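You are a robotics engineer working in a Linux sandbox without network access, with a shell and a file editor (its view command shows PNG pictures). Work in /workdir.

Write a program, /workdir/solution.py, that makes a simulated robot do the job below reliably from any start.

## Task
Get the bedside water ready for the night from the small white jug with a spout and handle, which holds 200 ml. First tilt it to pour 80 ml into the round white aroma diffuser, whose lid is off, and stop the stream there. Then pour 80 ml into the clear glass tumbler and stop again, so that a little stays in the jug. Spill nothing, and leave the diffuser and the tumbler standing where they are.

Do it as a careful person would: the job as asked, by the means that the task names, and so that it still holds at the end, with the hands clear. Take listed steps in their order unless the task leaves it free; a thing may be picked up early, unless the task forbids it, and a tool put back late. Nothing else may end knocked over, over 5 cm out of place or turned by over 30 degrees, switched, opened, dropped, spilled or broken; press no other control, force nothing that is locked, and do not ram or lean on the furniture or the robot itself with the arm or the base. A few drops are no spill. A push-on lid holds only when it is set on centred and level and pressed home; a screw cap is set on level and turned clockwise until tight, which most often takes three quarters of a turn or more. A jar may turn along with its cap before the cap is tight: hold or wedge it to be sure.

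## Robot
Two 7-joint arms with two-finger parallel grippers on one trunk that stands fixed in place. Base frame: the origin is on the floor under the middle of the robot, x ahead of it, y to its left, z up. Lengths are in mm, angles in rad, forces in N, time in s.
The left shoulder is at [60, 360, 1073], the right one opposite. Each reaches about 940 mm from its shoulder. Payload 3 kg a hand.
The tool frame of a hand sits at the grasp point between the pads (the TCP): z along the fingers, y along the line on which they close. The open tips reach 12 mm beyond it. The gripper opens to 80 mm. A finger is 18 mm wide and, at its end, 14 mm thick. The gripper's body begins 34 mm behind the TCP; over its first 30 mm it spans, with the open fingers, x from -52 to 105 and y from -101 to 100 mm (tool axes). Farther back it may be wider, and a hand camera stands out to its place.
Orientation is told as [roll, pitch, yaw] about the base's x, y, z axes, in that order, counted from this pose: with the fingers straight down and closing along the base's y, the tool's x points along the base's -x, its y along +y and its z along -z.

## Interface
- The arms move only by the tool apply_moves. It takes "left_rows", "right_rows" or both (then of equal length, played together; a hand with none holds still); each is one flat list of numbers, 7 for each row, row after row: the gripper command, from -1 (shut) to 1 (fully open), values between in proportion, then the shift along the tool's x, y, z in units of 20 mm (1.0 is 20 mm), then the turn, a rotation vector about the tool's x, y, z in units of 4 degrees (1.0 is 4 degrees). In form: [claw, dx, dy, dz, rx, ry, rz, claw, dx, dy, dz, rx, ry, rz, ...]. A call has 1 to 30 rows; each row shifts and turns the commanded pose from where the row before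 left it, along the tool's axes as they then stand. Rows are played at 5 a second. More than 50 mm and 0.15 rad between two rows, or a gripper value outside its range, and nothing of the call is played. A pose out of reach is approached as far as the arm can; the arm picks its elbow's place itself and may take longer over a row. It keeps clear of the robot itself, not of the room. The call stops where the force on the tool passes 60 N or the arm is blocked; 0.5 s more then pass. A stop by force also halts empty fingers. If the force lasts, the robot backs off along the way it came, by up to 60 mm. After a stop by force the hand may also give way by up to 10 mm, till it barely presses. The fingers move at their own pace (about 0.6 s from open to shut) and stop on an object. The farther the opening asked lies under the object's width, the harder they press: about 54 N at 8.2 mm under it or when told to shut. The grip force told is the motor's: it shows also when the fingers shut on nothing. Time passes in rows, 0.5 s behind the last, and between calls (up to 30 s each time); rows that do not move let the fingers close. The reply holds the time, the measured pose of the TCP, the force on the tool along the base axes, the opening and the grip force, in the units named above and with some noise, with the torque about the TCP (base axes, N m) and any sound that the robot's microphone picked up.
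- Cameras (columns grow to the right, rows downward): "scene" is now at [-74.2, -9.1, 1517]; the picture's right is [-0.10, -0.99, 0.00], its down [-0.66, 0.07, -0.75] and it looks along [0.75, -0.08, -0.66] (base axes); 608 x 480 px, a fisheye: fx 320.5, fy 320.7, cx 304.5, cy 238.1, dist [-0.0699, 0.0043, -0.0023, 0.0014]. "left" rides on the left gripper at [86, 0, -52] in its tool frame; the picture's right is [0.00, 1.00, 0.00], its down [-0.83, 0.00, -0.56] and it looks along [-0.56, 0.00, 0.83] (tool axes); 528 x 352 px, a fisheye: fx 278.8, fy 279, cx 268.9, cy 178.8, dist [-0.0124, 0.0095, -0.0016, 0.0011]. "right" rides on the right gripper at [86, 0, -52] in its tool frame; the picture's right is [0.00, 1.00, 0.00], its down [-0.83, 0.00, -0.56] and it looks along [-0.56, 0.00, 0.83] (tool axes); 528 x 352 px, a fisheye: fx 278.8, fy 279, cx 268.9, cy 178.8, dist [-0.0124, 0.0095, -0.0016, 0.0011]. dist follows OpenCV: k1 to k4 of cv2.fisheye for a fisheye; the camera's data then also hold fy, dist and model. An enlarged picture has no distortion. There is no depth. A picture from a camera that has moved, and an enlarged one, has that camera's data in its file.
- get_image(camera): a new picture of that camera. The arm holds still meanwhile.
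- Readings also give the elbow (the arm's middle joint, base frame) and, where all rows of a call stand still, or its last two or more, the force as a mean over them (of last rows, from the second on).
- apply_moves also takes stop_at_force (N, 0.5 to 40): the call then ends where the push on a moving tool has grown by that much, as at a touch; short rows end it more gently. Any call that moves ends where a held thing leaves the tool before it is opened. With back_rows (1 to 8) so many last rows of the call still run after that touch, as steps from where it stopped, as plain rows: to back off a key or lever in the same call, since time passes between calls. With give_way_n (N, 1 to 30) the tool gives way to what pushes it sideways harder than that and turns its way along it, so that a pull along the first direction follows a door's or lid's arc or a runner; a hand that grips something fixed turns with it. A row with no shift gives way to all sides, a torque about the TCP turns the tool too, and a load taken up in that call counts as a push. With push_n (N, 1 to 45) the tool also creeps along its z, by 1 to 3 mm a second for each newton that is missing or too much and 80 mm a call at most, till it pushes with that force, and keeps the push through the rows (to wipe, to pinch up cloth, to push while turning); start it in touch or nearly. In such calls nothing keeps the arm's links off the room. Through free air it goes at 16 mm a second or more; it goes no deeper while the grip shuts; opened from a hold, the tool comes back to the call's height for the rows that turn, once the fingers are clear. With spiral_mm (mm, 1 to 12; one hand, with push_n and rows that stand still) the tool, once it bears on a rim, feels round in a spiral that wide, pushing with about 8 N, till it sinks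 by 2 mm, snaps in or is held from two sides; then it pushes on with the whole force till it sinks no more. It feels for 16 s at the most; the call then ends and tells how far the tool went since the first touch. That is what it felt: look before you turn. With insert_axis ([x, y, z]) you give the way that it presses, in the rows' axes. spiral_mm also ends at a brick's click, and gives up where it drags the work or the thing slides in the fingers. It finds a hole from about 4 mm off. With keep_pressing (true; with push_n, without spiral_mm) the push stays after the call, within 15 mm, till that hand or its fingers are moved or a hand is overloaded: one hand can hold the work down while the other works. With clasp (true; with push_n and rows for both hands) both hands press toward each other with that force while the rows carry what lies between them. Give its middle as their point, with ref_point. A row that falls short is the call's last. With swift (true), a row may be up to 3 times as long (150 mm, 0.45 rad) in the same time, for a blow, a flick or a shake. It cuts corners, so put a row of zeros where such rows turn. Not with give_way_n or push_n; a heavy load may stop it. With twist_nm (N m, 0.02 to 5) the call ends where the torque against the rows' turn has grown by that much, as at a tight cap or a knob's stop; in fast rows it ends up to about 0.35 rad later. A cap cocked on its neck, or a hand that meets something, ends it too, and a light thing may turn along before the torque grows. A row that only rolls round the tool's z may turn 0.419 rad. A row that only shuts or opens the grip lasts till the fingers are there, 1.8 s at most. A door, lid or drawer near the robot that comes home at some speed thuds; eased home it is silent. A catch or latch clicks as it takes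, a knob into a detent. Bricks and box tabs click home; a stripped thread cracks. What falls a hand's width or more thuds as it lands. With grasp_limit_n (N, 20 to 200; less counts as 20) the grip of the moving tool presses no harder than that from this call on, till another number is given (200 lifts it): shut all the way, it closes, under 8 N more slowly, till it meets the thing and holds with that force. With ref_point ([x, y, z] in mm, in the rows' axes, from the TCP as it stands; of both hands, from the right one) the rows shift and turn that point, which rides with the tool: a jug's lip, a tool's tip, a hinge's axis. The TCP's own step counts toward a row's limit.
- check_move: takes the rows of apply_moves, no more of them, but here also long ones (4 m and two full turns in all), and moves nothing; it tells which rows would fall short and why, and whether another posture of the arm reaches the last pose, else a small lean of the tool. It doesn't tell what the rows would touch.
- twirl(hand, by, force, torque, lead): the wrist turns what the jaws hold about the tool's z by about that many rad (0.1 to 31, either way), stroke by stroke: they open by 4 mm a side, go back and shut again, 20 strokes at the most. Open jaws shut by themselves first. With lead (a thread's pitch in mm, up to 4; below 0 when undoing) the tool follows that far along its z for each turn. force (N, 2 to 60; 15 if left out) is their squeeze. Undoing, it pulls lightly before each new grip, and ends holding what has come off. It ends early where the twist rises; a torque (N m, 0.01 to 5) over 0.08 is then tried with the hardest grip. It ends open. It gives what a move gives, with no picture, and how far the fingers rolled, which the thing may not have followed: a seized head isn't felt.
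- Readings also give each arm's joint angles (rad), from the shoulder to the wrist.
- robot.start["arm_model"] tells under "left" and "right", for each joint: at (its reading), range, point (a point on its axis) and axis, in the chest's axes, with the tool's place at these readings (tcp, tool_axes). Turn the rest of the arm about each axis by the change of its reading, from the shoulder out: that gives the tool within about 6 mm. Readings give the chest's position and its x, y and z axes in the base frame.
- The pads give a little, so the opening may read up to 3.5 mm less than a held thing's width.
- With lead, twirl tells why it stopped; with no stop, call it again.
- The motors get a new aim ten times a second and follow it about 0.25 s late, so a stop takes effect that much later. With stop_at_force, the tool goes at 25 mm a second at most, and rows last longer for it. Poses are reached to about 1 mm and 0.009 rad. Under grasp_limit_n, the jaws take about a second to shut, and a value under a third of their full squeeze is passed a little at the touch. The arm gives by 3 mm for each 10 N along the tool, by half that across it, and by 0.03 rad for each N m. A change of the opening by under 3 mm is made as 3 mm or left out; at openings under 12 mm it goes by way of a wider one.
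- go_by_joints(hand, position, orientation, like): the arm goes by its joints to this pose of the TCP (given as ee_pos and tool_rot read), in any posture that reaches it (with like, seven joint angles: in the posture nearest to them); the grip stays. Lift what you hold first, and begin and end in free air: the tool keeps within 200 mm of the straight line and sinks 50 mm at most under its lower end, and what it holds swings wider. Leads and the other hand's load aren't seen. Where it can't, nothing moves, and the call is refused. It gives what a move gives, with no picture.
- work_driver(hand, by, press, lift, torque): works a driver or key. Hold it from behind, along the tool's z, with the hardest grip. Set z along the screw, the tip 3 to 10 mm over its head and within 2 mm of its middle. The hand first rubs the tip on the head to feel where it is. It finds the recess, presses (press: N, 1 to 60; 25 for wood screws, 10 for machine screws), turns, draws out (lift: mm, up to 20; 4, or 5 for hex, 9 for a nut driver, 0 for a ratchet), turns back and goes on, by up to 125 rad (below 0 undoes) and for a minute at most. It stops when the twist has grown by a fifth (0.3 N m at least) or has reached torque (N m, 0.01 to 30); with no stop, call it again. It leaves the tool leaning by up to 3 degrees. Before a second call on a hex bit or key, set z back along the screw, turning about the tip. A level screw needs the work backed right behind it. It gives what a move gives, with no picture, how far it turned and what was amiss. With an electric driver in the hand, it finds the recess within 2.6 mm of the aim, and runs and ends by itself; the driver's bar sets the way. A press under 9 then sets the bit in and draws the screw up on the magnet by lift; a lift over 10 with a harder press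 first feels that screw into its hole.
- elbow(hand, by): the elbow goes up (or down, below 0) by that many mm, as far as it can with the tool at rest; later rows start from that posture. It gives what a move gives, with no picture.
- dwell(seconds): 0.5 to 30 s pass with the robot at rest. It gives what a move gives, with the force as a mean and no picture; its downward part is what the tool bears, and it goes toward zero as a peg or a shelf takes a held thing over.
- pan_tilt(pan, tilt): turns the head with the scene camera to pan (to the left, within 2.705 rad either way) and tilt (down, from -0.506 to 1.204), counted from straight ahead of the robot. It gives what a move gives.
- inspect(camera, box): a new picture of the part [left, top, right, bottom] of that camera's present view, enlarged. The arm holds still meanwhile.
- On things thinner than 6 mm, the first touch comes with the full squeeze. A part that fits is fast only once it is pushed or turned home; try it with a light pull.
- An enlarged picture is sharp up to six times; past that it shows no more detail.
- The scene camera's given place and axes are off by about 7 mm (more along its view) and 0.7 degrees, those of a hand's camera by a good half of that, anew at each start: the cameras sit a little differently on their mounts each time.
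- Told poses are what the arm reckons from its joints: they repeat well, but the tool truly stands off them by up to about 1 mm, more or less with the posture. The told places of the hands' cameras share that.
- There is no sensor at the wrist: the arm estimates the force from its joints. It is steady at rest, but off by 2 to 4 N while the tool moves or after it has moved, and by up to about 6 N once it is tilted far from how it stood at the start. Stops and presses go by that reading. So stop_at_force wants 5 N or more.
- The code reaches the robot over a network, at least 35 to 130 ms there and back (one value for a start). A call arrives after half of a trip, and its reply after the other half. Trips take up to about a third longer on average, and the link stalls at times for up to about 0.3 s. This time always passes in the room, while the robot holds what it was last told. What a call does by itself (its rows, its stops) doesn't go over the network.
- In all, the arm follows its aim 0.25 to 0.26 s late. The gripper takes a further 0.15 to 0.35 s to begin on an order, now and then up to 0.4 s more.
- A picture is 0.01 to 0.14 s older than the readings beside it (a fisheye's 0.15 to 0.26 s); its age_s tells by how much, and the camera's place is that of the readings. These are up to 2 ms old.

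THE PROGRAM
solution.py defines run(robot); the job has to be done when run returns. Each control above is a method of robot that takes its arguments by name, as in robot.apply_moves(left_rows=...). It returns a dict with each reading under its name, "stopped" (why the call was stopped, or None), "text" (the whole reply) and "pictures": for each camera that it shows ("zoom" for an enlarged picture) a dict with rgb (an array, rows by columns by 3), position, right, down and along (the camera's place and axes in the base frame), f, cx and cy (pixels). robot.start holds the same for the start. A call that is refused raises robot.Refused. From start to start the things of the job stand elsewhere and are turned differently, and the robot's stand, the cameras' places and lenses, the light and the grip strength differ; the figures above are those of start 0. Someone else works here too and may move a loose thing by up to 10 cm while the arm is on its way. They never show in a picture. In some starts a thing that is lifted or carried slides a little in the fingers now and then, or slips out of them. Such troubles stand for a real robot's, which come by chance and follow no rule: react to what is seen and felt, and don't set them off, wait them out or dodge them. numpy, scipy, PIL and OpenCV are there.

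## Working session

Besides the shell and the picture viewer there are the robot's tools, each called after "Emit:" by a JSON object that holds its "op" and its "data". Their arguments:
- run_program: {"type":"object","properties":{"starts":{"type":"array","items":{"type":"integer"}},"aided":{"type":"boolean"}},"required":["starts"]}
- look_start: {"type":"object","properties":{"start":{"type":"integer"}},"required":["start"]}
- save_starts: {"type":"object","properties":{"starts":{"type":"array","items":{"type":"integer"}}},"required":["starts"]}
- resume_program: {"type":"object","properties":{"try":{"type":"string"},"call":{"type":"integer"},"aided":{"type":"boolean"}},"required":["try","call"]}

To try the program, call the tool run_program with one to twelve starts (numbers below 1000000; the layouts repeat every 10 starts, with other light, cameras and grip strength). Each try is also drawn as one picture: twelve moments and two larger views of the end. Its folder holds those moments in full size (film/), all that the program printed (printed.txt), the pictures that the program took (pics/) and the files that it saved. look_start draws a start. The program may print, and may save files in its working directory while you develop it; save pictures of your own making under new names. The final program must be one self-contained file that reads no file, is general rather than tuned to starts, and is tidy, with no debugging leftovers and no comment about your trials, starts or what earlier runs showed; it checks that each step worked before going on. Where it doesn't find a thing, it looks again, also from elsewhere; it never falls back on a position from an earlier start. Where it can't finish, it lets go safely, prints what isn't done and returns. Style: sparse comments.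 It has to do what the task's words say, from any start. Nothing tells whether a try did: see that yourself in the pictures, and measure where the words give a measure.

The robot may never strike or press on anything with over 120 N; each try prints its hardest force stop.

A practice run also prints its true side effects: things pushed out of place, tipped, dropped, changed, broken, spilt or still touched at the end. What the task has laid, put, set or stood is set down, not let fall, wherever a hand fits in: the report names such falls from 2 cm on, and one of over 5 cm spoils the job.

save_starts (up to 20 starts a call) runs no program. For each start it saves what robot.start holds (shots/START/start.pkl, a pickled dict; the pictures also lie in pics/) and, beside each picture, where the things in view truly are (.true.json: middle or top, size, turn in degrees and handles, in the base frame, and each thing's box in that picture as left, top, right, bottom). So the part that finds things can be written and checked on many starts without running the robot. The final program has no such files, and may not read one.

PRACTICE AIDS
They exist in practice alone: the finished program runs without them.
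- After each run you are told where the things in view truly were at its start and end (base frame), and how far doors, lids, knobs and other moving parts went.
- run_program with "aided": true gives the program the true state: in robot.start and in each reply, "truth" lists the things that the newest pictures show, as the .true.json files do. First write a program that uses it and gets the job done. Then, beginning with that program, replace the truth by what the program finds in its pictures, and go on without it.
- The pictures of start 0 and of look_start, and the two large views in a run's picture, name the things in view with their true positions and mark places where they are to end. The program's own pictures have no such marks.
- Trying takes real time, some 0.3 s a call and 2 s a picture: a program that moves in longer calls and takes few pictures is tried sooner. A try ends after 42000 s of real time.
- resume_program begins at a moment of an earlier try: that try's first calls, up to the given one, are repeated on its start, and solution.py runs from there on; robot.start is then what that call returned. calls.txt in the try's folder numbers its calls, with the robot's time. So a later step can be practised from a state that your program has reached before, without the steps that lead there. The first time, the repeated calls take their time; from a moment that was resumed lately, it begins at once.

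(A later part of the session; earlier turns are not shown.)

Emit:
{"op": "run_program", "data": {"starts": [30,31,32,33,34,35,36,37,38,39]}}

```text
start 30: the program ran to its end; ended at 125 s after 87 calls; force stops 0; side effects: none; picture: runs/016_start30/film.png
truly, at the start (base frame, mm): milk jug middle [459.0, -158.0, 550.0], turned 40.0 degrees; aroma diffuser middle [634.0, -213.0, 576.0], turned -140.0 degrees; tumbler middle [390.0, -72.0, 546.0], turned 136.0 degrees; fan head middle [614.0, -18.0, 722.0], turned to -0.0 degrees (shut 0.0, open 25.0); fan rotor middle [626.0, -32.0, 722.0], turned to -0.0 degrees (shut 0.0, open 360.0); parcel scale tare button middle [596.0, -302.0, 524.0], slid to -0.0 (shut 0.0, open 3.0); desk fan plug middle [642.0, 169.0, 590.0], turned -50.0 degrees; parcel scale middle [615.0, -226.0, 516.0], turned -126.0 degrees; fan off button middle [508.0, 45.0, 523.0], slid to -0.0 (shut 0.0, open 3.0); fan high button middle [514.0, -2.0, 523.0], slid to -0.0 (shut 0.0, open 3.0); desk fan middle [563.0, 25.0, 589.0], turned 40.0 degrees
truly, at the end (base frame, mm): milk jug middle [459.0, -157.0, 550.0], turned 40.0 degrees; aroma diffuser middle [634.0, -213.0, 576.0], turned -140.0 degrees; tumbler middle [390.0, -72.0, 546.0], turned 136.0 degrees
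truly, parts that move: fan head turns from 0 (shut) to 25 (open) degrees: -0 at the start, -0 to -0 on the way, -0 at the end; fan rotor turns from 0 (shut) to 360 (open) degrees: -0 at the start, -0 to -0 on the way, -0 at the end; parcel scale tare button slides from 0 (shut) to 3 (open) mm: -0 at the start, -0 to -0 on the way, -0 at the end; fan off button slides from 0 (shut) to 3 (open) mm: -0 at the start, -0 to -0 on the way, -0 at the end; fan high button slides from 0 (shut) to 3 (open) mm: -0 at the start, -0 to -0 on the way, -0 at the end; aroma diffuser power button slides from 0 (shut) to 3 (open) mm: -0 at the start, -0 to -0 on the way, -0 at the end; top bedside drawer slides from 0 (shut) to 292 (open) mm: 41.3 at the start, 41.3 to 41.3 on the way, 41.3 at the end; middle bedside drawer slides from 0 (shut) to 292 (open) mm: 0 at the start, 0 to 0 on the way, 0 at the end
pace 2.9
Done: 82 of 80 ml poured into the diffuser
Done: 79 of 80 ml poured into the tumbler
The level in the tumbler shows about 83 ml

start 31: the program ran to its end; ended at 122 s after 87 calls; force stops 0; side effects: none; picture: runs/016_start31/film.png
truly, at the start (base frame, mm): milk jug middle [428.0, 13.0, 550.0], turned -136.0 degrees; aroma diffuser middle [619.0, -37.0, 576.0], turned -134.0 degrees; tumbler middle [317.0, 66.0, 546.0], turned -58.0 degrees; fan head middle [576.0, 154.0, 722.0], turned to -0.0 degrees (shut 0.0, open 25.0); fan rotor middle [589.0, 142.0, 722.0], turned to -0.0 degrees (shut 0.0, open 360.0); desk fan plug middle [581.0, 344.0, 590.0], turned -44.0 degrees; desk fan middle [519.0, 191.0, 589.0], turned 46.0 degrees; fan off button middle [462.0, 204.0, 523.0], slid to -0.0 (shut 0.0, open 3.0); fan high button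 middle [474.0, 158.0, 523.0], slid to -0.0 (shut 0.0, open 3.0); desk fan cord middle [545.0, 317.0, 516.0]; aroma diffuser power button middle [579.0, 15.0, 576.0], slid to -0.0 (shut 0.0, open 3.0); parcel scale tare button middle [592.0, -129.0, 524.0], slid to -0.0 (shut 0.0, open 3.0); diffuser lid middle [661.0, 174.0, 520.0], turned -134.0 degrees; parcel scale middle [601.0, -52.0, 515.0], turned -120.0 degrees
truly, at the end (base frame, mm): milk jug middle [427.0, 12.0, 550.0], turned -137.0 degrees; aroma diffuser middle [619.0, -37.0, 576.0], turned -134.0 degrees; tumbler middle [317.0, 66.0, 546.0], turned -58.0 degrees; fan head middle [576.0, 154.0, 722.0], turned to -0.0 degrees (shut 0.0, open 25.0); fan rotor middle [589.0, 142.0, 722.0], turned to -0.0 degrees (shut 0.0, open 360.0)
truly, parts that move: fan head turns from 0 (shut) to 25 (open) degrees: -0 at the start, -0 to -0 on the way, -0 at the end; fan rotor turns from 0 (shut) to 360 (open) degrees: -0 at the start, -0 to -0 on the way, -0 at the end; fan off button slides from 0 (shut) to 3 (open) mm: -0 at the start, -0 to -0 on the way, -0 at the end; fan high button slides from 0 (shut) to 3 (open) mm: -0 at the start, -0 to -0 on the way, -0 at the end; aroma diffuser power button slides from 0 (shut) to 3 (open) mm: -0 at the start, -0 to -0 on the way, -0 at the end; parcel scale tare button slides from 0 (shut) to 3 (open) mm: -0 at the start, -0 to -0 on the way, -0 at the end; top bedside drawer slides from 0 (shut) to 292 (open) mm: 0 at the start, 0 to 0 on the way, 0 at the end; middle bedside drawer slides from 0 (shut) to 292 (open) mm: 0 at the start, 0 to 0 on the way, 0 at the end
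pace 1.0
Done: 82 of 80 ml poured into the diffuser
Done: 79 of 80 ml poured into the tumbler
The level in the tumbler shows about 91 ml

start 32: the program ran to its end; ended at 149 s after 101 calls; force stops 0; side effects: none; picture: runs/016_start32/film.png
truly, at the start (base frame, mm): milk jug middle [437.0, -14.0, 554.0], turned 41.0 degrees; aroma diffuser middle [614.0, -65.0, 580.0], turned -139.0 degrees; tumbler middle [346.0, 59.0, 550.0], turned -73.0 degrees; fan head middle [589.0, 130.0, 726.0], turned to -0.0 degrees (shut 0.0, open 25.0); fan rotor middle [601.0, 116.0, 726.0], turned to -0.0 degrees (shut 0.0, open 360.0); desk fan plug middle [613.0, 318.0, 594.0], turned -49.0 degrees; desk fan middle [536.0, 172.0, 592.0], turned 41.0 degrees; fan high button middle [488.0, 143.0, 527.0], slid to -0.0 (shut 0.0, open 3.0); fan off button middle [481.0, 190.0, 527.0], slid to -0.0 (shut 0.0, open 3.0); parcel scale tare button middle [578.0, -154.0, 528.0], slid to -0.0 (shut 0.0, open 3.0)
truly, at the end (base frame, mm): milk jug middle [438.0, -14.0, 554.0], turned 40.0 degrees; aroma diffuser middle [614.0, -65.0, 580.0], turned -139.0 degrees; tumbler middle [346.0, 59.0, 550.0], turned -73.0 degrees; fan head middle [589.0, 130.0, 726.0], turned to -0.0 degrees (shut 0.0, open 25.0); fan rotor middle [601.0, 116.0, 726.0], turned to -0.0 degrees (shut 0.0, open 360.0)
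truly, parts that move: fan head turns from 0 (shut) to 25 (open) degrees: -0 at the start, -0 to -0 on the way, -0 at the end; fan rotor turns from 0 (shut) to 360 (open) degrees: -0 at the start, -0 to -0 on the way, -0 at the end; fan high button slides from 0 (shut) to 3 (open) mm: -0 at the start, -0 to -0 on the way, -0 at the end; fan off button slides from 0 (shut) to 3 (open) mm: -0 at the start, -0 to -0 on the way, -0 at the end; parcel scale tare button slides from 0 (shut) to 3 (open) mm: -0 at the start, -0 to -0 on the way, -0 at the end; aroma diffuser power button slides from 0 (shut) to 3 (open) mm: -0 at the start, -0 to -0 on the way, -0 at the end; top bedside drawer slides from 0 (shut) to 292 (open) mm: 50.1 at the start, 50.1 to 50.1 on the way, 50.1 at the end; fan low button slides from 0 (shut) to 3 (open) mm: -0 at the start, -0 to -0 on the way, -0 at the end
pace 1.6
Interrupted: the right hand did not arrive
Done: 81 of 80 ml poured into the diffuser
Done: 80 of 80 ml poured into the tumbler
The level in the tumbler shows about 89 ml

start 33: the program ran to its end; ended at 145 s after 99 calls; force stops 0; side effects: none; picture: runs/016_start33/film.png
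truly, at the start (base frame, mm): milk jug middle [477.0, -36.0, 549.0], turned 41.0 degrees; aroma diffuser middle [654.0, -86.0, 575.0], turned -139.0 degrees; tumbler middle [402.0, 70.0, 545.0], turned -81.0 degrees; fan head middle [629.0, 108.0, 721.0], turned to -0.0 degrees (shut 0.0, open 25.0); fan rotor middle [641.0, 94.0, 721.0], turned to -0.0 degrees (shut 0.0, open 360.0); desk fan plug middle [652.0, 296.0, 590.0], turned -49.0 degrees; fan off button middle [520.0, 168.0, 523.0], slid to -0.0 (shut 0.0, open 3.0); parcel scale tare button middle [618.0, -176.0, 524.0], slid to -0.0 (shut 0.0, open 3.0); desk fan middle [576.0, 150.0, 588.0], turned 41.0 degrees; fan high button middle [528.0, 122.0, 523.0], slid to -0.0 (shut 0.0, open 3.0); desk fan cord middle [614.0, 273.0, 516.0]; parcel scale middle [634.0, -100.0, 515.0], turned -125.0 degrees; diffuser lid middle [715.0, 119.0, 519.0], turned -139.0 degrees
truly, at the end (base frame, mm): milk jug middle [478.0, -35.0, 549.0], turned 41.0 degrees; aroma diffuser middle [654.0, -86.0, 575.0], turned -139.0 degrees; tumbler middle [402.0, 70.0, 545.0], turned -81.0 degrees; fan head middle [629.0, 108.0, 721.0], turned to -0.0 degrees (shut 0.0, open 25.0); fan rotor middle [641.0, 94.0, 721.0], turned to -0.0 degrees (shut 0.0, open 360.0)
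truly, parts that move: fan head turns from 0 (shut) to 25 (open) degrees: -0 at the start, -0 to -0 on the way, -0 at the end; fan rotor turns from 0 (shut) to 360 (open) degrees: -0 at the start, -0 to -0 on the way, -0 at the end; fan off button slides from 0 (shut) to 3 (open) mm: -0 at the start, -0 to -0 on the way, -0 at the end; parcel scale tare button slides from 0 (shut) to 3 (open) mm: -0 at the start, -0 to -0 on the way, -0 at the end; fan high button slides from 0 (shut) to 3 (open) mm: -0 at the start, -0 to -0 on the way, -0 at the end; aroma diffuser power button slides from 0 (shut) to 3 (open) mm: -0 at the start, -0 to -0 on the way, -0 at the end; top bedside drawer slides from 0 (shut) to 292 (open) mm: 0 at the start, 0 to 0 on the way, 0 at the end; middle bedside drawer slides from 0 (shut) to 292 (open) mm: 52.8 at the start, 52.8 to 52.8 on the way, 52.8 at the end
pace 2.9
Interrupted: the right hand did not arrive
Done: 83 of 80 ml poured into the diffuser
Done: 80 of 80 ml poured into the tumbler
The level in the tumbler shows about 81 ml

start 34: the program ran to its end; ended at 119 s after 87 calls; force stops 0; side effects: none; picture: runs/016_start34/film.png
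truly, at the start (base frame, mm): milk jug middle [452.0, -38.0, 551.0], turned -125.0 degrees; aroma diffuser middle [638.0, -62.0, 577.0], turned -134.0 degrees; tumbler middle [347.0, 34.0, 547.0], turned 46.0 degrees; fan head middle [597.0, 129.0, 723.0], turned to -0.0 degrees (shut 0.0, open 25.0); fan rotor middle [610.0, 116.0, 723.0], turned to -0.0 degrees (shut 0.0, open 360.0); desk fan plug middle [604.0, 319.0, 592.0], turned -44.0 degrees; desk fan middle [541.0, 167.0, 590.0], turned 46.0 degrees; fan off button middle [484.0, 180.0, 524.0], slid to -0.0 (shut 0.0, open 3.0); fan high button middle [495.0, 134.0, 524.0], slid to -0.0 (shut 0.0, open 3.0); aroma diffuser power button middle [599.0, -10.0, 577.0], slid to -0.0 (shut 0.0, open 3.0); desk fan cord middle [568.0, 293.0, 518.0]; parcel scale tare button middle [610.0, -155.0, 525.0], slid to -0.0 (shut 0.0, open 3.0); diffuser lid middle [682.0, 148.0, 521.0], turned -134.0 degrees
truly, at the end (base frame, mm): milk jug middle [452.0, -38.0, 551.0], turned -125.0 degrees; aroma diffuser middle [638.0, -62.0, 577.0], turned -134.0 degrees; tumbler middle [347.0, 34.0, 547.0], turned 46.0 degrees; fan head middle [597.0, 129.0, 723.0], turned to -0.0 degrees (shut 0.0, open 25.0); fan rotor middle [610.0, 116.0, 723.0], turned to -0.0 degrees (shut 0.0, open 360.0)
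truly, parts that move: fan head turns from 0 (shut) to 25 (open) degrees: -0 at the start, -0 to -0 on the way, -0 at the end; fan rotor turns from 0 (shut) to 360 (open) degrees: -0 at the start, -0 to -0 on the way, -0 at the end; fan off button slides from 0 (shut) to 3 (open) mm: -0 at the start, -0 to -0 on the way, -0 at the end; fan high button slides from 0 (shut) to 3 (open) mm: -0 at the start, -0 to -0 on the way, -0 at the end; aroma diffuser power button slides from 0 (shut) to 3 (open) mm: -0 at the start, -0 to -0 on the way, -0 at the end; parcel scale tare button slides from 0 (shut) to 3 (open) mm: -0 at the start, -0 to -0 on the way, -0 at the end; top bedside drawer slides from 0 (shut) to 292 (open) mm: 0 at the start, 0 to 0 on the way, 0 at the end; fan low button slides from 0 (shut) to 3 (open) mm: -0 at the start, -0 to -0 on the way, -0 at the end
pace 1.6
Done: 82 of 80 ml poured into the diffuser
Done: 79 of 80 ml poured into the tumbler
The level in the tumbler shows about 83 ml

start 35: the program ran to its end; ended at 125 s after 87 calls; force stops 0; side effects: none; picture: runs/016_start35/film.png
truly, at the start (base frame, mm): milk jug middle [453.0, -109.0, 542.0], turned -121.0 degrees; aroma diffuser middle [642.0, -158.0, 568.0], turned -140.0 degrees; tumbler middle [421.0, 2.0, 538.0], turned -140.0 degrees; fan head middle [622.0, 37.0, 714.0], turned to -0.0 degrees (shut 0.0, open 25.0); fan rotor middle [634.0, 23.0, 714.0], turned to -0.0 degrees (shut 0.0, open 360.0); desk fan plug middle [650.0, 225.0, 582.0], turned -50.0 degrees; fan off button middle [515.0, 100.0, 515.0], slid to -0.0 (shut 0.0, open 3.0); parcel scale tare button middle [605.0, -246.0, 516.0], slid to -0.0 (shut 0.0, open 3.0);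 fan low button middle [516.0, 75.0, 515.0], slid to -0.0 (shut 0.0, open 3.0); desk fan middle [570.0, 81.0, 581.0], turned 40.0 degrees; fan high button middle [521.0, 53.0, 515.0], slid to -0.0 (shut 0.0, open 3.0); desk fan cord middle [611.0, 203.0, 509.0]; parcel scale middle [623.0, -171.0, 508.0], turned -126.0 degrees; diffuser lid middle [709.0, 47.0, 512.0], turned -140.0 degrees
truly, at the end (base frame, mm): milk jug middle [452.0, -109.0, 542.0], turned -121.0 degrees; aroma diffuser middle [642.0, -158.0, 568.0], turned -140.0 degrees; tumbler middle [421.0, 2.0, 538.0], turned -140.0 degrees; fan head middle [622.0, 37.0, 714.0], turned to -0.0 degrees (shut 0.0, open 25.0)
truly, parts that move: fan head turns from 0 (shut) to 25 (open) degrees: -0 at the start, -0 to -0 on the way, -0 at the end; fan rotor turns from 0 (shut) to 360 (open) degrees: -0 at the start, -0 to -0 on the way, -0 at the end; fan off button slides from 0 (shut) to 3 (open) mm: -0 at the start, -0 to -0 on the way, -0 at the end; parcel scale tare button slides from 0 (shut) to 3 (open) mm: -0 at the start, -0 to -0 on the way, -0 at the end; fan low button slides from 0 (shut) to 3 (open) mm: -0 at the start, -0 to -0 on the way, -0 at the end; fan high button slides from 0 (shut) to 3 (open) mm: -0 at the start, -0 to -0 on the way, -0 at the end; aroma diffuser power button slides from 0 (shut) to 3 (open) mm: -0 at the start, -0 to -0 on the way, -0 at the end; top bedside drawer slides from 0 (shut) to 292 (open) mm: 34.6 at the start, 34.6 to 34.6 on the way, 34.6 at the end
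pace 1.6
Done: 82 of 80 ml poured into the diffuser
Done: 79 of 80 ml poured into the tumbler
The level in the tumbler shows about 88 ml

start 36: the program ran to its end; ended at 158 s after 101 calls; force stops 0; side effects: none; picture: runs/016_start36/film.png
truly, at the start (base frame, mm): milk jug middle [482.0, -26.0, 553.0], turned 44.0 degrees; aroma diffuser middle [662.0, -66.0, 579.0], turned -136.0 degrees; tumbler middle [419.0, 58.0, 549.0], turned 137.0 degrees; fan head middle [626.0, 126.0, 725.0], turned to -0.0 degrees (shut 0.0, open 25.0); fan rotor middle [639.0, 113.0, 725.0], turned to -0.0 degrees (shut 0.0, open 360.0); desk fan plug middle [638.0, 315.0, 593.0], turned -46.0 degrees; fan off button middle [514.0, 180.0, 526.0], slid to -0.0 (shut 0.0, open 3.0); desk fan middle [571.0, 165.0, 592.0], turned 44.0 degrees; fan high button middle [524.0, 134.0, 526.0], slid to -0.0 (shut 0.0, open 3.0); desk fan cord middle [602.0, 290.0, 519.0]; aroma diffuser power button middle [624.0, -14.0, 579.0], slid to -0.0 (shut 0.0, open 3.0); parcel scale tare button middle [631.0, -158.0, 527.0], slid to -0.0 (shut 0.0, open 3.0); diffuser lid middle [712.0, 142.0, 523.0], turned -136.0 degrees
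truly, at the end (base frame, mm): milk jug middle [483.0, -25.0, 553.0], turned 45.0 degrees; aroma diffuser middle [662.0, -66.0, 579.0], turned -136.0 degrees; tumbler middle [419.0, 58.0, 549.0], turned 137.0 degrees; fan head middle [626.0, 126.0, 725.0], turned to -0.0 degrees (shut 0.0, open 25.0); fan rotor middle [639.0, 113.0, 725.0], turned to -0.0 degrees (shut 0.0, open 360.0)
truly, parts that move: fan head turns from 0 (shut) to 25 (open) degrees: -0 at the start, -0 to -0 on the way, -0 at the end; fan rotor turns from 0 (shut) to 360 (open) degrees: -0 at the start, -0 to -0 on the way, -0 at the end; fan off button slides from 0 (shut) to 3 (open) mm: -0 at the start, -0 to -0 on the way, -0 at the end; fan high button slides from 0 (shut) to 3 (open) mm: -0 at the start, -0 to -0 on the way, -0 at the end; aroma diffuser power button slides from 0 (shut) to 3 (open) mm: -0 at the start, -0 to -0 on the way, -0 at the end; parcel scale tare button slides from 0 (shut) to 3 (open) mm: -0 at the start, -0 to -0 on the way, -0 at the end; top bedside drawer slides from 0 (shut) to 292 (open) mm: 47.7 at the start, 47.7 to 47.7 on the way, 47.7 at the end; middle bedside drawer slides from 0 (shut) to 292 (open) mm: 0 at the start, 0 to 0 on the way, 0 at the end
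pace 1.6
Interrupted: the right hand did not arrive
Done: 80 of 80 ml poured into the diffuser
Done: 80 of 80 ml poured into the tumbler
The level in the tumbler shows about 73 ml

start 37: the program ran to its end; ended at 159 s after 105 calls; force stops 0; side effects: none; picture: runs/016_start37/film.png
truly, at the start (base frame, mm): milk jug middle [483.0, -121.0, 542.0], turned 45.0 degrees; aroma diffuser middle [663.0, -160.0, 568.0], turned -135.0 degrees; tumbler middle [438.0, -8.0, 538.0], turned 129.0 degrees; fan head middle [625.0, 32.0, 714.0], turned to -0.0 degrees (shut 0.0, open 25.0); fan rotor middle [638.0, 19.0, 714.0], turned to -0.0 degrees (shut 0.0, open 360.0); desk fan plug middle [635.0, 222.0, 583.0], turned -45.0 degrees; desk fan middle [569.0, 71.0, 581.0], turned 45.0 degrees; parcel scale tare button middle [633.0, -252.0, 516.0], slid to -0.0 (shut 0.0, open 3.0); fan off button middle [513.0, 85.0, 515.0], slid to -0.0 (shut 0.0, open 3.0); fan high button middle [523.0, 39.0, 515.0], slid to -0.0 (shut 0.0, open 3.0); desk fan cord middle [599.0, 196.0, 509.0]
truly, at the end (base frame, mm): milk jug middle [484.0, -120.0, 542.0], turned 45.0 degrees; aroma diffuser middle [663.0, -160.0, 568.0], turned -135.0 degrees; tumbler middle [438.0, -8.0, 538.0], turned 129.0 degrees
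truly, parts that move: fan head turns from 0 (shut) to 25 (open) degrees: -0 at the start, -0 to -0 on the way, -0 at the end; fan rotor turns from 0 (shut) to 360 (open) degrees: -0 at the start, -0 to -0 on the way, -0 at the end; parcel scale tare button slides from 0 (shut) to 3 (open) mm: -0 at the start, -0 to -0 on the way, -0 at the end; fan off button slides from 0 (shut) to 3 (open) mm: -0 at the start, -0 to -0 on the way, -0 at the end; fan high button slides from 0 (shut) to 3 (open) mm: -0 at the start, -0 to -0 on the way, -0 at the end; aroma diffuser power button slides from 0 (shut) to 3 (open) mm: -0 at the start, -0 to -0 on the way, -0 at the end; top bedside drawer slides from 0 (shut) to 292 (open) mm: 33 at the start, 33 to 33 on the way, 33 at the end; middle bedside drawer slides from 0 (shut) to 292 (open) mm: 0 at the start, 0 to 0 on the way, 0 at the end
pace 1.6
Interrupted: the right hand did not arrive
Done: 81 of 80 ml poured into the diffuser
Done: 80 of 80 ml poured into the tumbler
The level in the tumbler shows about 76 ml

start 38: the program ran to its end; ended at 163 s after 101 calls; force stops 0; side effects: none; picture: runs/016_start38/film.png
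truly, at the start (base frame, mm): milk jug middle [470.0, 28.0, 542.0], turned 52.0 degrees; aroma diffuser middle [653.0, 11.0, 568.0], turned -128.0 degrees; tumbler middle [384.0, 110.0, 538.0], turned -5.0 degrees; fan head middle [592.0, 198.0, 714.0], turned to -0.0 degrees (shut 0.0, open 25.0); fan rotor middle [607.0, 186.0, 714.0], turned to -0.0 degrees (shut 0.0, open 360.0); parcel scale tare button middle [634.0, -83.0, 516.0], slid to -0.0 (shut 0.0, open 3.0); parcel scale middle [637.0, -5.0, 507.0], turned -114.0 degrees; desk fan plug middle [580.0, 387.0, 582.0], turned -38.0 degrees; jar candle middle [781.0, 55.0, 539.0], turned -128.0 degrees; desk fan middle [533.0, 229.0, 580.0], turned 52.0 degrees; desk fan cord middle [547.0, 357.0, 508.0]
truly, at the end (base frame, mm): milk jug middle [470.0, 27.0, 542.0], turned 52.0 degrees; aroma diffuser middle [653.0, 11.0, 568.0], turned -128.0 degrees; tumbler middle [384.0, 110.0, 538.0], turned -5.0 degrees; fan head middle [592.0, 198.0, 714.0], turned to -0.0 degrees (shut 0.0, open 25.0); fan rotor middle [607.0, 186.0, 714.0], turned to -0.0 degrees (shut 0.0, open 360.0)
truly, parts that move: fan head turns from 0 (shut) to 25 (open) degrees: -0 at the start, -0 to -0 on the way, -0 at the end; fan rotor turns from 0 (shut) to 360 (open) degrees: -0 at the start, -0 to -0 on the way, -0 at the end; parcel scale tare button slides from 0 (shut) to 3 (open) mm: -0 at the start, -0 to -0 on the way, -0 at the end; aroma diffuser power button slides from 0 (shut) to 3 (open) mm: -0 at the start, -0 to -0 on the way, -0 at the end; fan high button slides from 0 (shut) to 3 (open) mm: -0 at the start, -0 to -0 on the way, -0 at the end; fan low button slides from 0 (shut) to 3 (open) mm: -0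 at the start, -0 to -0 on the way, -0 at the end; top bedside drawer slides from 0 (shut) to 292 (open) mm: 53.4 at the start, 53.4 to 53.4 on the way, 53.4 at the end; fan off button slides from 0 (shut) to 3 (open) mm: -0 at the start, -0 to -0 on the way, -0 at the end
pace 1.0
Interrupted: the right hand did not arrive
Done: 83 of 80 ml poured into the diffuser
Done: 80 of 80 ml poured into the tumbler
The level in the tumbler shows about 76 ml

start 39: the program ran to its end; ended at 331 s after 167 calls; force stops 0; side effects: milk jug tipped; spilled 38 ml or g; something was spilt; picture: runs/016_start39/film.png
truly, at the start (base frame, mm): milk jug middle [459.0, -29.0, 551.0], turned 50.0 degrees; aroma diffuser middle [641.0, -53.0, 577.0], turned -130.0 degrees; tumbler middle [356.0, 23.0, 547.0], turned -70.0 degrees; fan head middle [587.0, 136.0, 723.0], turned to -0.0 degrees (shut 0.0, open 25.0); fan rotor middle [601.0, 124.0, 723.0], turned to -0.0 degrees (shut 0.0, open 360.0); desk fan plug middle [582.0, 325.0, 591.0], turned -40.0 degrees; desk fan middle [529.0, 169.0, 589.0], turned 50.0 degrees; fan off button middle [471.0, 179.0, 524.0], slid to -0.0 (shut 0.0, open 3.0); fan low button middle [477.0, 154.0, 524.0], slid to -0.0 (shut 0.0, open 3.0); fan high button middle [485.0, 134.0, 524.0], slid to -0.0 (shut 0.0, open 3.0); desk fan cord middle [548.0, 297.0, 517.0]; aroma diffuser power button middle [599.0, -4.0, 577.0], slid to -0.0 (shut 0.0, open 3.0); diffuser lid middle [671.0, 160.0, 521.0], turned -130.0 degrees
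truly, at the end (base frame, mm): milk jug middle [196.0, -517.0, 30.0], turned 155.0 degrees; aroma diffuser middle [641.0, -53.0, 577.0], turned -130.0 degrees; tumbler middle [356.0, 23.0, 547.0], turned -70.0 degrees; fan head middle [587.0, 136.0, 723.0], turned to -0.0 degrees (shut 0.0, open 25.0); fan rotor middle [601.0, 124.0, 723.0], turned to -0.0 degrees (shut 0.0, open 360.0)
truly, parts that move: fan head turns from 0 (shut) to 25 (open) degrees: -0 at the start, -0 to -0 on the way, -0 at the end; fan rotor turns from 0 (shut) to 360 (open) degrees: -0 at the start, -0 to -0 on the way, -0 at the end; fan off button slides from 0 (shut) to 3 (open) mm: -0 at the start, -0 to -0 on the way, -0 at the end; fan low button slides from 0 (shut) to 3 (open) mm: -0 at the start, -0 to -0 on the way, -0 at the end; fan high button slides from 0 (shut) to 3 (open) mm: -0 at the start, -0 to -0 on the way, -0 at the end; aroma diffuser power button slides from 0 (shut) to 3 (open) mm: -0 at the start, -0 to -0 on the way, -0 at the end; parcel scale tare button slides from 0 (shut) to 3 (open) mm: -0 at the start, -0 to -0 on the way, -0 at the end; top bedside drawer slides from 0 (shut) to 292 (open) mm: 0 at the start, 0 to 0 on the way, 0 at the end
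pace 2.9
Interrupted: the jug is not where it was
Interrupted: not found: jug
Interrupted: not found: jug
Interrupted: not found: jug
Interrupted: not found: jug
Done: 82 of 80 ml poured into the diffuser
Done: 81 of 80 ml poured into the tumbler
The level in the tumbler shows about 81 ml
NOT DONE: the jug was not put back
```

```bash
cd /workdir; ls; ls runs | tail -20; ls runs/016_start39; cat src/b_job.py
```

```text
dev
pics
runs
shots
solution.py
src
start0
tab.py
tab2.py
014_start23
014_start24
014_start25
014_start26
014_start27
014_start28
014_start29
015_start25
015_start27
015_start29
016_start30
016_start31
016_start32
016_start33
016_start34
016_start35
016_start36
016_start37
016_start38
016_start39
calls.txt
film
film.png
log.pkl
pics
printed.txt
solution.py
trace.txt


# ---------------------------------------------------------------- arms

DOWN = np.diag([-1.0, 1.0, -1.0])
OPEN, AJAR, SHUT = 1.0, -0.5, -1.0


class Trouble(Exception):
    pass


class Arm:
    def __init__(self, robot, side):
        self.robot, self.side, self.claw = robot, side, OPEN
        self.read(robot.start)

    def read(self, reply):
        turned = Rotation.from_euler('xyz', reply[self.side + '_tool_rot']).as_matrix()
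        self.tool = Pose(reply[self.side + '_ee_pos'], turned @ DOWN)
        self.gap = reply[self.side + '_finger_gap']

    def play(self, rows, **options):
        """Returns why the arm was stopped, or None."""
        rows = np.insert(np.vstack([rows, np.zeros(6)]), 0, self.claw, 1)
        for i in range(0, len(rows), 30):
            reply = self.robot.apply_moves(**{self.side + '_rows': rows[i:i + 30].ravel().tolist()}, **options)
            self.read(reply)
            if reply['stopped']:
                return reply['stopped']
        return None

    def move(self, *poses, step=35, **options):
        rows = []
        for last, pose in zip((self.tool, *poses), poses):
            shift, spin = (pose.p - last.p) @ last.R, turn_of(last.R.T @ pose.R)
            n = int(max(norm(shift) / step, norm(spin) / 0.145)) + 1
            rows += [np.r_[shift @ turn(spin * i / n) / 20, spin / rad(4)] / n for i in range(n)]
        return self.play(rows, **options)

    def go(self, *poses, **options):
        for way in (poses, poses[-1:]):
            stopped = self.move(*way, **options)
            if stopped:
                raise Trouble(f'the {self.side} hand was stopped: {stopped}')
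            if self.tool.near(poses[-1], 6, 0.05):
                return
        raise Trouble(f'the {self.side} hand did not arrive')

    def glide(self, path, rows):
        """Follows path(s) from s = 0 to 1 with a soft start and end."""
        s = np.arange(1, rows + 1) / rows
        self.go(*map(path, s * s * (3 - 2 * s)), step=49)

    def grip(self, claw):
        self.claw = claw
        self.play(np.zeros((2, 6)))

    def wait(self, seconds):
        self.read(self.robot.dwell(seconds=seconds))


# ---------------------------------------------------------------- pouring

FILL, DOSE = 200.0, 80.0
TAIL = 2.5      # still runs out while the jug tips back
LIP = np.array([-37.0, 0, 100])
NECK = 86 * Z

# From the side, one finger through the handle, where the jug's weight wedges it against the fingers.
HANDLE_GRASP = Pose([65, 3.5, 46.5], turn(Y * rad(36)) @ np.column_stack([Z, -X, -Y]))

# The water that the jug keeps at each tilt.
TILTS = rad([37, 53.6, 56.5, 59.1, 62.2, 65, 68, 71.1, 74.3, 77.3, 80.7, 83.3, 86.5, 89.5])
KEPT = np.array([200, 151, 138, 125, 110, 94, 80, 67, 53, 43, 35, 27, 20, 14])

HAND_BODY = np.array([(x, y, z) for x in (-32, 0, 32) for y in range(-100, 101, 10) for z in (-34, -55, -80)]
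                     + [(-55, y, z) for y in (-20, 20) for z in (-34, -70)])


def kept_at(tilt):
    return np.interp(tilt, TILTS, KEPT)


def tilt_for(water):
    return np.interp(water, KEPT[::-1], TILTS[::-1])


def pouring(vessel, profile, yaw, tilt, hold, clear=11.0):
    """The jug's lowest pose with its lip over the vessel's mouth that keeps jug and hand clear of it."""
    jug = placed(14 * heading(yaw), yaw, tilt) * Pose(-LIP)
    z = np.linspace(0, 100, 26)
    front = np.column_stack([-spline(JUG_WALL)(z) - np.clip(z - 82, 0, None) / 3, 0 * z, z])
    points = jug(np.vstack([front, spread(27, 6)[:, None] * X, hold.inverse()(HAND_BODY)]))
    z = np.linspace(profile[0, 1], profile[-1, 1], 30)
    radii = np.r_[spline(profile)(z), np.linspace(profile[-1, 0], 0, 15)]
    heights = np.r_[z, np.full(15, z[-1] + 2)]
    apart = np.abs(norm(points[:, None, :2]) - radii)
    rise = heights - points[:, 2:] + np.sqrt(np.clip(clear ** 2 - apart ** 2, 0, None))
    return jug + (vessel.p + rise[apart < clear].max() * Z)


# ---------------------------------------------------------------- the job

SHAPES = {'jug': jug_shape, 'diffuser': diffuser_shape, 'tumbler': tumbler_shape}

# Profile, bearing of the jug's handle against the table, and tilt for each row of the pour.
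VESSELS = {'diffuser': (GLOBE, rad(148), rad(3.8)), 'tumbler': (GLASS, rad(180), rad(2.9))}

PARKED = {'left': Pose([430, 190, 1090], DOWN), 'right': Pose([460, -300, 1060], DOWN)}
HEAD_AIMS = [(-0.1, 0.95), (0.25, 0.85), (-0.45, 0.85)]
LOOKOUTS = [[(75, -105, 260), (33, 55, 230)], [(33, 95, 280), (50, -50, 230)]]     # in the table's frame
BEDSIDE_HEIGHT = 500    # where the search begins; the hand's camera then measures it
FREE_DEPTH = 130        # an upright hand stays this near the front edge, clear of the fan


class Job:
    def __init__(self, robot):
        self.robot = robot
        self.arm, self.other = Arm(robot, 'right'), Arm(robot, 'left')
        self.table = None       # middle of the top's front edge, x inward
        self.at = {}
        self.wide = self.display = self.tare = None
        self.mount = self.head_error = ZERO
        self.home = None
        self.hold = None        # the jug in the tool's frame, while it is held by the handle
        self.leave = None       # how to get the hand off the jug
        self.water = FILL
        self.poured = dict.fromkeys(VESSELS, 0.0)
        self.to_fill = list(VESSELS)
        self.seen_in_tumbler = None
        self.put_back = False

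    # Looking

    def picture(self, camera):
        return self.robot.get_image(camera=camera)['pictures'][camera]

    def shot(self):
        return self.picture('right'), self.arm.tool, self.arm.gap

    def hand_view(self, shot=None):
        picture, tool, gap = shot or self.shot()
        return View(picture, tool.R @ self.mount), behind_fingers(tool, gap)

    def head_view(self, point, half=50):
        middle = np.clip(self.wide.project(point), half, self.wide.size - half).astype(int)
        reply = self.robot.inspect(camera='scene', box=np.r_[middle - half, middle + half].tolist())
        return View(reply['pictures']['zoom'], self.head_error)

    def survey(self):
        """Finds the table with the head's camera, and returns the things that it shows on it."""
        self.head_error, seen = ZERO, None
        for pan, tilt in HEAD_AIMS:
            self.robot.pan_tilt(pan=pan, tilt=tilt)
            self.arm.wait(0.5)
            self.wide = View(self.picture('scene'))
            top = find_top(self.wide, BEDSIDE_HEIGHT)
            if top is None:
                continue
            view = self.head_view(top[0].p + 30 * Z, 110)
            middle, side = find_top(view, BEDSIDE_HEIGHT) or top
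            yaws = middle.yaw + np.arange(4) * np.pi / 2
            from_shoulder = middle.p - self.robot.start['arm_model']['right']['point'][0]
            self.table = placed(middle.p, yaws[np.argmax(heading(yaws) @ from_shoulder)]) * Pose(-side / 2 * X)
            seen = {name: locate(view, shape, [middle], 270, np.pi * (name == 'jug'))
                    for name, shape in SHAPES.items()}
            if all(seen.values()):
                break
        if seen is None:
            raise Trouble('the table was not found')
        return seen

    def find(self, name, guess, shots):
        """Looks for a thing near the guess, then all over the table; returns its pose and the view."""
        tries = [(shot, [self.table * Pose([x, y, 0]) for x in (70, 200) for y in (-140, 0, 140)], 75, np.pi, 3)
                 for shot in shots]
        if guess:
            nearest = sorted(shots, key=lambda shot: norm(shot[1].p - guess.p))
            tries = [(shot, [guess], 25, 0.15, 16) for shot in nearest] + tries
        for shot, guesses, span, swing, rise in tries:
            view, hidden = self.hand_view(shot)
            pose = locate(view, SHAPES[name], guesses, span, swing * (name == 'jug'), rise, hidden)
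            if pose and view.shows(pose(70 * Z)):
                return pose, view
        return None

    def measure(self, seen):
        """Takes the things' places and the table's height from the hand's camera."""
        found = dict.fromkeys(SHAPES)
        self.arm.go(self.overhead(self.table([50, -120, 400])))
        for places in LOOKOUTS:
            shots = []
            for place in places:
                self.arm.go(self.overhead(self.table(place)))
                shots.append(self.shot())
            self.mount = camera_offset(shots)
            found = {name: found[name] or self.find(name, seen[name], shots) for name in found}
            if all(found.values()):
                break
        else:
            raise Trouble('not found: ' + ', '.join(name for name in found if not found[name]))
        height = np.median([pose.p[2] for pose, _ in found.values()])
        for name, (pose, view) in found.items():
            sight = pose(70 * Z) - view.pos
            self.at[name] = pose + sight * (height - pose.p[2]) / sight[2]
        errors = [self.at[name].p - pose.p for name, pose in seen.items() if pose]
        errors = [error for error in errors if norm(error) < 40]
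        self.head_error = np.median(errors, 0) if errors else (height - BEDSIDE_HEIGHT) * Z
        self.table += self.head_error

    def check_jug(self):
        """Measures the standing jug again from where the hand is now."""
        for _ in range(2):
            view, hidden = self.hand_view()
            jug = locate(view, held_jug_shape, [self.at['jug']], 9, 0.15, 3, hidden)
            if jug:
                self.at['jug'] = jug
                return jug
        raise Trouble('the jug is not where it was')

    def track(self):
        """Measures how the jug sits in the fingers, and returns its pose."""
        last, seat = self.arm.tool * self.hold, HANDLE_GRASP.p
        for span in (3, 18):
            view, hidden = self.hand_view()
            fits = [fit(view, held_jug_shape, last * placed(seat, 0, slide) * Pose(-seat),
                        [3, 3, 3, 0.1, 0.1, 0.1], reaches, hidden, seat)
                    for slide in rad(spread(span, 3)) for reaches in ((2, 1.5, 1, 0.7), (8, 5, 3, 1.5, 0.7))]
            # Seen edge-on, the rim's two sides fit almost alike: the smaller change of tilt then wins.
            jug, share = max(fits, key=lambda found: found[1] - abs(found[0].tilt - last.tilt))
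            if share > 0.6:
                self.hold = self.arm.tool.inverse() * jug
                return jug
        raise Trouble('the jug is not seen in the fingers')

    # Moving the jug by its neck

    def overhead(self, point, bearing=np.pi, lean=0.0):
        """Fingers down; the camera's side points along the bearing, counted from the table's x."""
        return placed(point, self.table.yaw + bearing + np.pi, lean) * Pose(ZERO, DOWN)

    def depth(self, pose):
        return self.table.inverse()(pose.p)[0]

    def neck_grasp(self, jug, goal):
        """The hand's bearings for taking and for leaving the jug, and its lean."""
        handle, wanted = (wrap(pose.yaw - self.table.yaw - np.pi / 2) + np.pi / 2 for pose in (jug, goal))
        lean = rad(np.clip((self.depth(jug) - FREE_DEPTH) / 2, 0, 25))
        take = rad(np.arange(125, 321))
        leave = np.clip(take + (wanted - handle) * (lean < 0.1), take[0], take[-1])
        skew = np.abs(wrap(2 * (take - handle))) / 2
        cost = 20 * np.clip(skew - rad(35), 0, None) + 0.5 * skew + np.abs(take + wanted - handle - leave)
        for pose, bearing in ((jug, take), (goal, leave)):
            reach = self.depth(pose) + 100 * np.abs(bearing - np.pi).clip(0, 0.75)
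            cost += np.clip(reach - FREE_DEPTH, 0, None) / 20
        best = np.argmin(cost)
        return take[best], leave[best], lean

    def shift_jug(self, goal):
        for _ in range(4):
            jug = self.at['jug']
            if jug.near(goal, 8, 0.12):
                return
            take, leave, lean = self.neck_grasp(jug, goal)
            above = self.overhead(jug(NECK), take, lean) * Pose(-40 * Z)
            self.arm.go(above + self.table.R @ [-30, 0, 50], above)
            self.leave = self.leave_neck
            jug = self.check_jug()
            self.home = self.home or jug
            grasp = self.overhead(jug(NECK), take, lean)
            self.arm.go(grasp * Pose(-35 * Z), grasp, step=10, stop_at_force=15)
            self.arm.grip(SHUT)
            if not 52 < self.arm.gap < 70:
                raise Trouble("the fingers missed the jug's neck")

            end = np.r_[goal.p[:2], jug.p[2]]
            roomy = end if self.depth(goal) < self.depth(jug) else jug.p
            way = [(jug.p, take), *((roomy, a) for a in np.linspace(take, leave, 4)), (end, leave)]
            self.arm.go(*(self.overhead(p + NECK + 7 * Z, a, lean) for p, a in way), step=8)
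            self.at['jug'] = placed(end, jug.yaw + leave - take)
            self.let_go()
            self.check_jug()
        raise Trouble('the jug did not get to its place')

    def leave_neck(self):
        if self.arm.claw == SHUT:
            down = self.arm.tool + (self.at['jug'](NECK) - self.arm.tool.p) * Z
            self.arm.move(down, step=3, stop_at_force=10)
            self.arm.grip(OPEN)
        above = self.arm.tool * Pose(-40 * Z)
        self.arm.go(above, above + self.table.R @ [-30, 0, 65])

    # Holding the jug by its handle

    def handover(self):
        """A free place at the front edge, where the hand can get at the handle from the side."""
        places = self.table([(44, y, 0) for y in range(-150, 151, 5)])
        room = np.minimum(norm(places - self.at['tumbler'].p) - 130, norm(places - self.at['diffuser'].p) - 197)
        return placed(places[np.argmax(np.minimum(room, 0))], self.table.yaw + rad(135))

    def take_handle(self):
        jug = self.at['jug']
        self.home = self.home or jug
        high = jug.p + self.table.R @ [-30, 0, 230]
        beside = jug * HANDLE_GRASP * Pose(-70 * Z)
        self.arm.claw = AJAR
        self.arm.go(self.overhead(high), self.overhead(high, rad(135)))
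        self.arm.go(beside + 150 * Z)
        self.arm.go(beside + 20 * Z, step=25)
        grasp = self.check_jug() * HANDLE_GRASP
        self.leave = self.leave_handle
        self.arm.go(grasp * Pose(-50 * Z), grasp, step=8, stop_at_force=15)
        jug = self.check_jug()
        if not self.arm.tool.near(jug * HANDLE_GRASP, 6, 0.15):
            raise Trouble('the handle is not between the fingers')
        self.arm.grip(SHUT)
        if not 5 < self.arm.gap < 13:
            raise Trouble('the fingers missed the handle')
        self.hold = self.arm.tool.inverse() * jug
        jug = self.track()
        self.at['jug'] = placed(jug.p, jug.yaw)
        self.carry(self.at['jug'] + 105 * Z, 8)
        self.track()

    def carry(self, goal, rows, bow=ZERO):
        start = self.arm.tool * self.hold
        shift, spin = goal(LIP) - start(LIP), turn_of(goal.R @ start.R.T)
        to_tool = Pose(-LIP) * self.hold.inverse()
        self.arm.glide(lambda s: Pose(start(LIP) + s * shift + 4 * s * (1 - s) * bow, turn(s * spin) @ start.R)
                       * to_tool, rows)

    def leave_handle(self):
        if self.hold:
            stand = self.at['jug']
            self.carry(stand + 90 * Z, 10)
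            self.carry(stand + 8 * Z, 7)
            with suppress(Trouble):
                self.track()
            self.arm.move((stand + -0.5 * Z) * self.hold.inverse(), step=3, stop_at_force=15)
            if not self.to_fill:
                view, hidden = self.hand_view()
                self.seen_in_tumbler = tumbler_content(view, self.at['tumbler'], hidden)
            self.hold = None
        self.arm.grip(AJAR)
        beside = self.at['jug'] * HANDLE_GRASP * Pose(-70 * Z)
        beside = self.arm.tool * Pose(self.arm.tool.inverse()(beside.p) * Z)
        self.arm.go(beside, step=14)
        self.leave = None
        high = self.at['jug'].p + self.table.R @ [-30, 0, 230]
        self.arm.go(beside + 150 * Z, self.overhead(high, rad(135)))
        self.arm.claw = OPEN

    # Pouring

    def pour_pose(self, name, tilt):
        profile, bearing, _ = VESSELS[name]
        return pouring(self.at[name], profile, self.table.yaw + bearing, tilt, self.hold)

    def tip(self, name, tilt, pace):
        start = (self.arm.tool * self.hold).tilt
        self.arm.glide(lambda s: self.pour_pose(name, start + s * (tilt - start)) * self.hold.inverse(),
                       max(2, round(abs(tilt - start) / pace)))

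    def vessel_view(self, name):
        return self.head_view(self.at[name].p + self.table.R @ [-35, 10, 90])

    def approach(self, name):
        """Brings the spout over the vessel, and makes sure that the vessel is still there."""
        ready = self.pour_pose(name, tilt_for(self.water) - rad(18))
        distance = norm(ready(LIP) - (self.arm.tool * self.hold)(LIP))
        bow = self.table.R @ [-45, 0, 10] if name == 'tumbler' else ZERO
        self.carry(ready, 5 + round(distance / 48), bow)
        hidden = behind_load(self.arm.tool, self.track())
        for _ in range(2):
            view = self.vessel_view(name)
            pose = locate(view, SHAPES[name], [self.at[name]], 0, hidden=hidden, least=0.55)
            if pose and pose.near(self.at[name], 10, np.pi):
                return view
        raise Trouble(f'the {name} is not where it was')

    def weigh(self, expected):
        """The water in the diffuser by the scale, or None if it shows nothing believable."""
        for _ in range(3 if self.tare else 0):
            grams = read_display(self.vessel_view('diffuser'), self.display)
            if grams and abs(grams - self.tare - expected) < 60:
                return grams - self.tare
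        return None

    def book(self, name, left):
        """Notes that the jug's water went down to what is left, and what the vessel got."""
        expected = self.poured[name] + self.water - left
        weighed = self.weigh(expected) if name == 'diffuser' else None
        self.poured[name] = expected if weighed is None else weighed
        self.water = left

    def fill(self, name):
        view = self.approach(name)
        if name == 'diffuser':
            self.display = find_display(view, self.at[name])
            self.tare = self.tare or read_display(view, self.display)
        try:
            for _ in range(8):
                missing = DOSE - TAIL - self.poured[name]
                if missing < 2.6 or self.water < KEPT[-1] + 2:
                    break
                portion = missing if missing < 12 else 0.7 * missing
                self.tip(name, tilt_for(self.water - portion), VESSELS[name][2])
                self.arm.wait(0.8)
                self.book(name, min(self.water, kept_at(self.track().tilt)))
        finally:
            left = min(self.water, kept_at((self.arm.tool * self.hold).tilt))
            self.tip(name, rad(25), rad(5.2))
            self.arm.wait(0.5)
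            self.book(name, left - TAIL)
        self.to_fill.remove(name)
        self.track()

    # The whole

    def let_go(self):
        if self.leave:
            self.leave()
            self.leave = None

    def park(self):
        self.let_go()
        for arm in (self.other, self.arm):
            goal, tool = PARKED[arm.side], arm.tool
            if tool.near(goal, 10, 0.1):
                continue
            if self.table and tool.p[2] < self.table.p[2] + 380:
                way = [Pose([*tool.p[:2], self.table.p[2] + 380], tool.R), self.overhead(self.table([30, 0, 400]))]
            else:
                way = [Pose([*tool.p[:2], max(tool.p[2], 970)], tool.R)]
            arm.claw = OPEN
            arm.go(*way, goal, step=45)

    def return_jug(self):
        home = self.home + min(0, FREE_DEPTH - self.depth(self.home)) * self.table.R[:, 0]
        for name, (profile, _, _) in VESSELS.items():
            if np.any(norm(home([ZERO, 65 * X]) - self.at[name].p) < profile[:, 0].max() + np.array([45, 15])):
                print(f"The {name} now stands in the jug's place")
                return
        self.shift_jug(home)
        self.put_back = True

    def work(self):
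        self.park()
        self.measure(self.survey())
        if self.to_fill:
            self.shift_jug(self.handover())
            self.take_handle()
            while self.to_fill:
                self.fill(self.to_fill[0])
            self.let_go()
            self.check_jug()
        self.return_jug()

    def report(self):
        for name, amount in self.poured.items():
            verdict = 'Done' if name not in self.to_fill and abs(amount - DOSE) <= 8 else 'NOT DONE'
            print(f'{verdict}: {amount:.0f} of {DOSE:.0f} ml poured into the {name}')
        if self.seen_in_tumbler is not None:
            print(f'The level in the tumbler shows about {self.seen_in_tumbler:.0f} ml')
        if not self.put_back:
            print('NOT DONE: the jug was not put back')


def attempt(robot, action, times):
    for _ in range(times):
        try:
            action()
            return True
        except (Trouble, robot.Refused) as trouble:
            print('Interrupted:', trouble)
    return False


def run(robot):
    job = Job(robot)
    attempt(robot, job.work, 5)
    if not attempt(robot, job.park, 3):
        print('NOT DONE: the hand is not clear of the table')
    job.report()
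```

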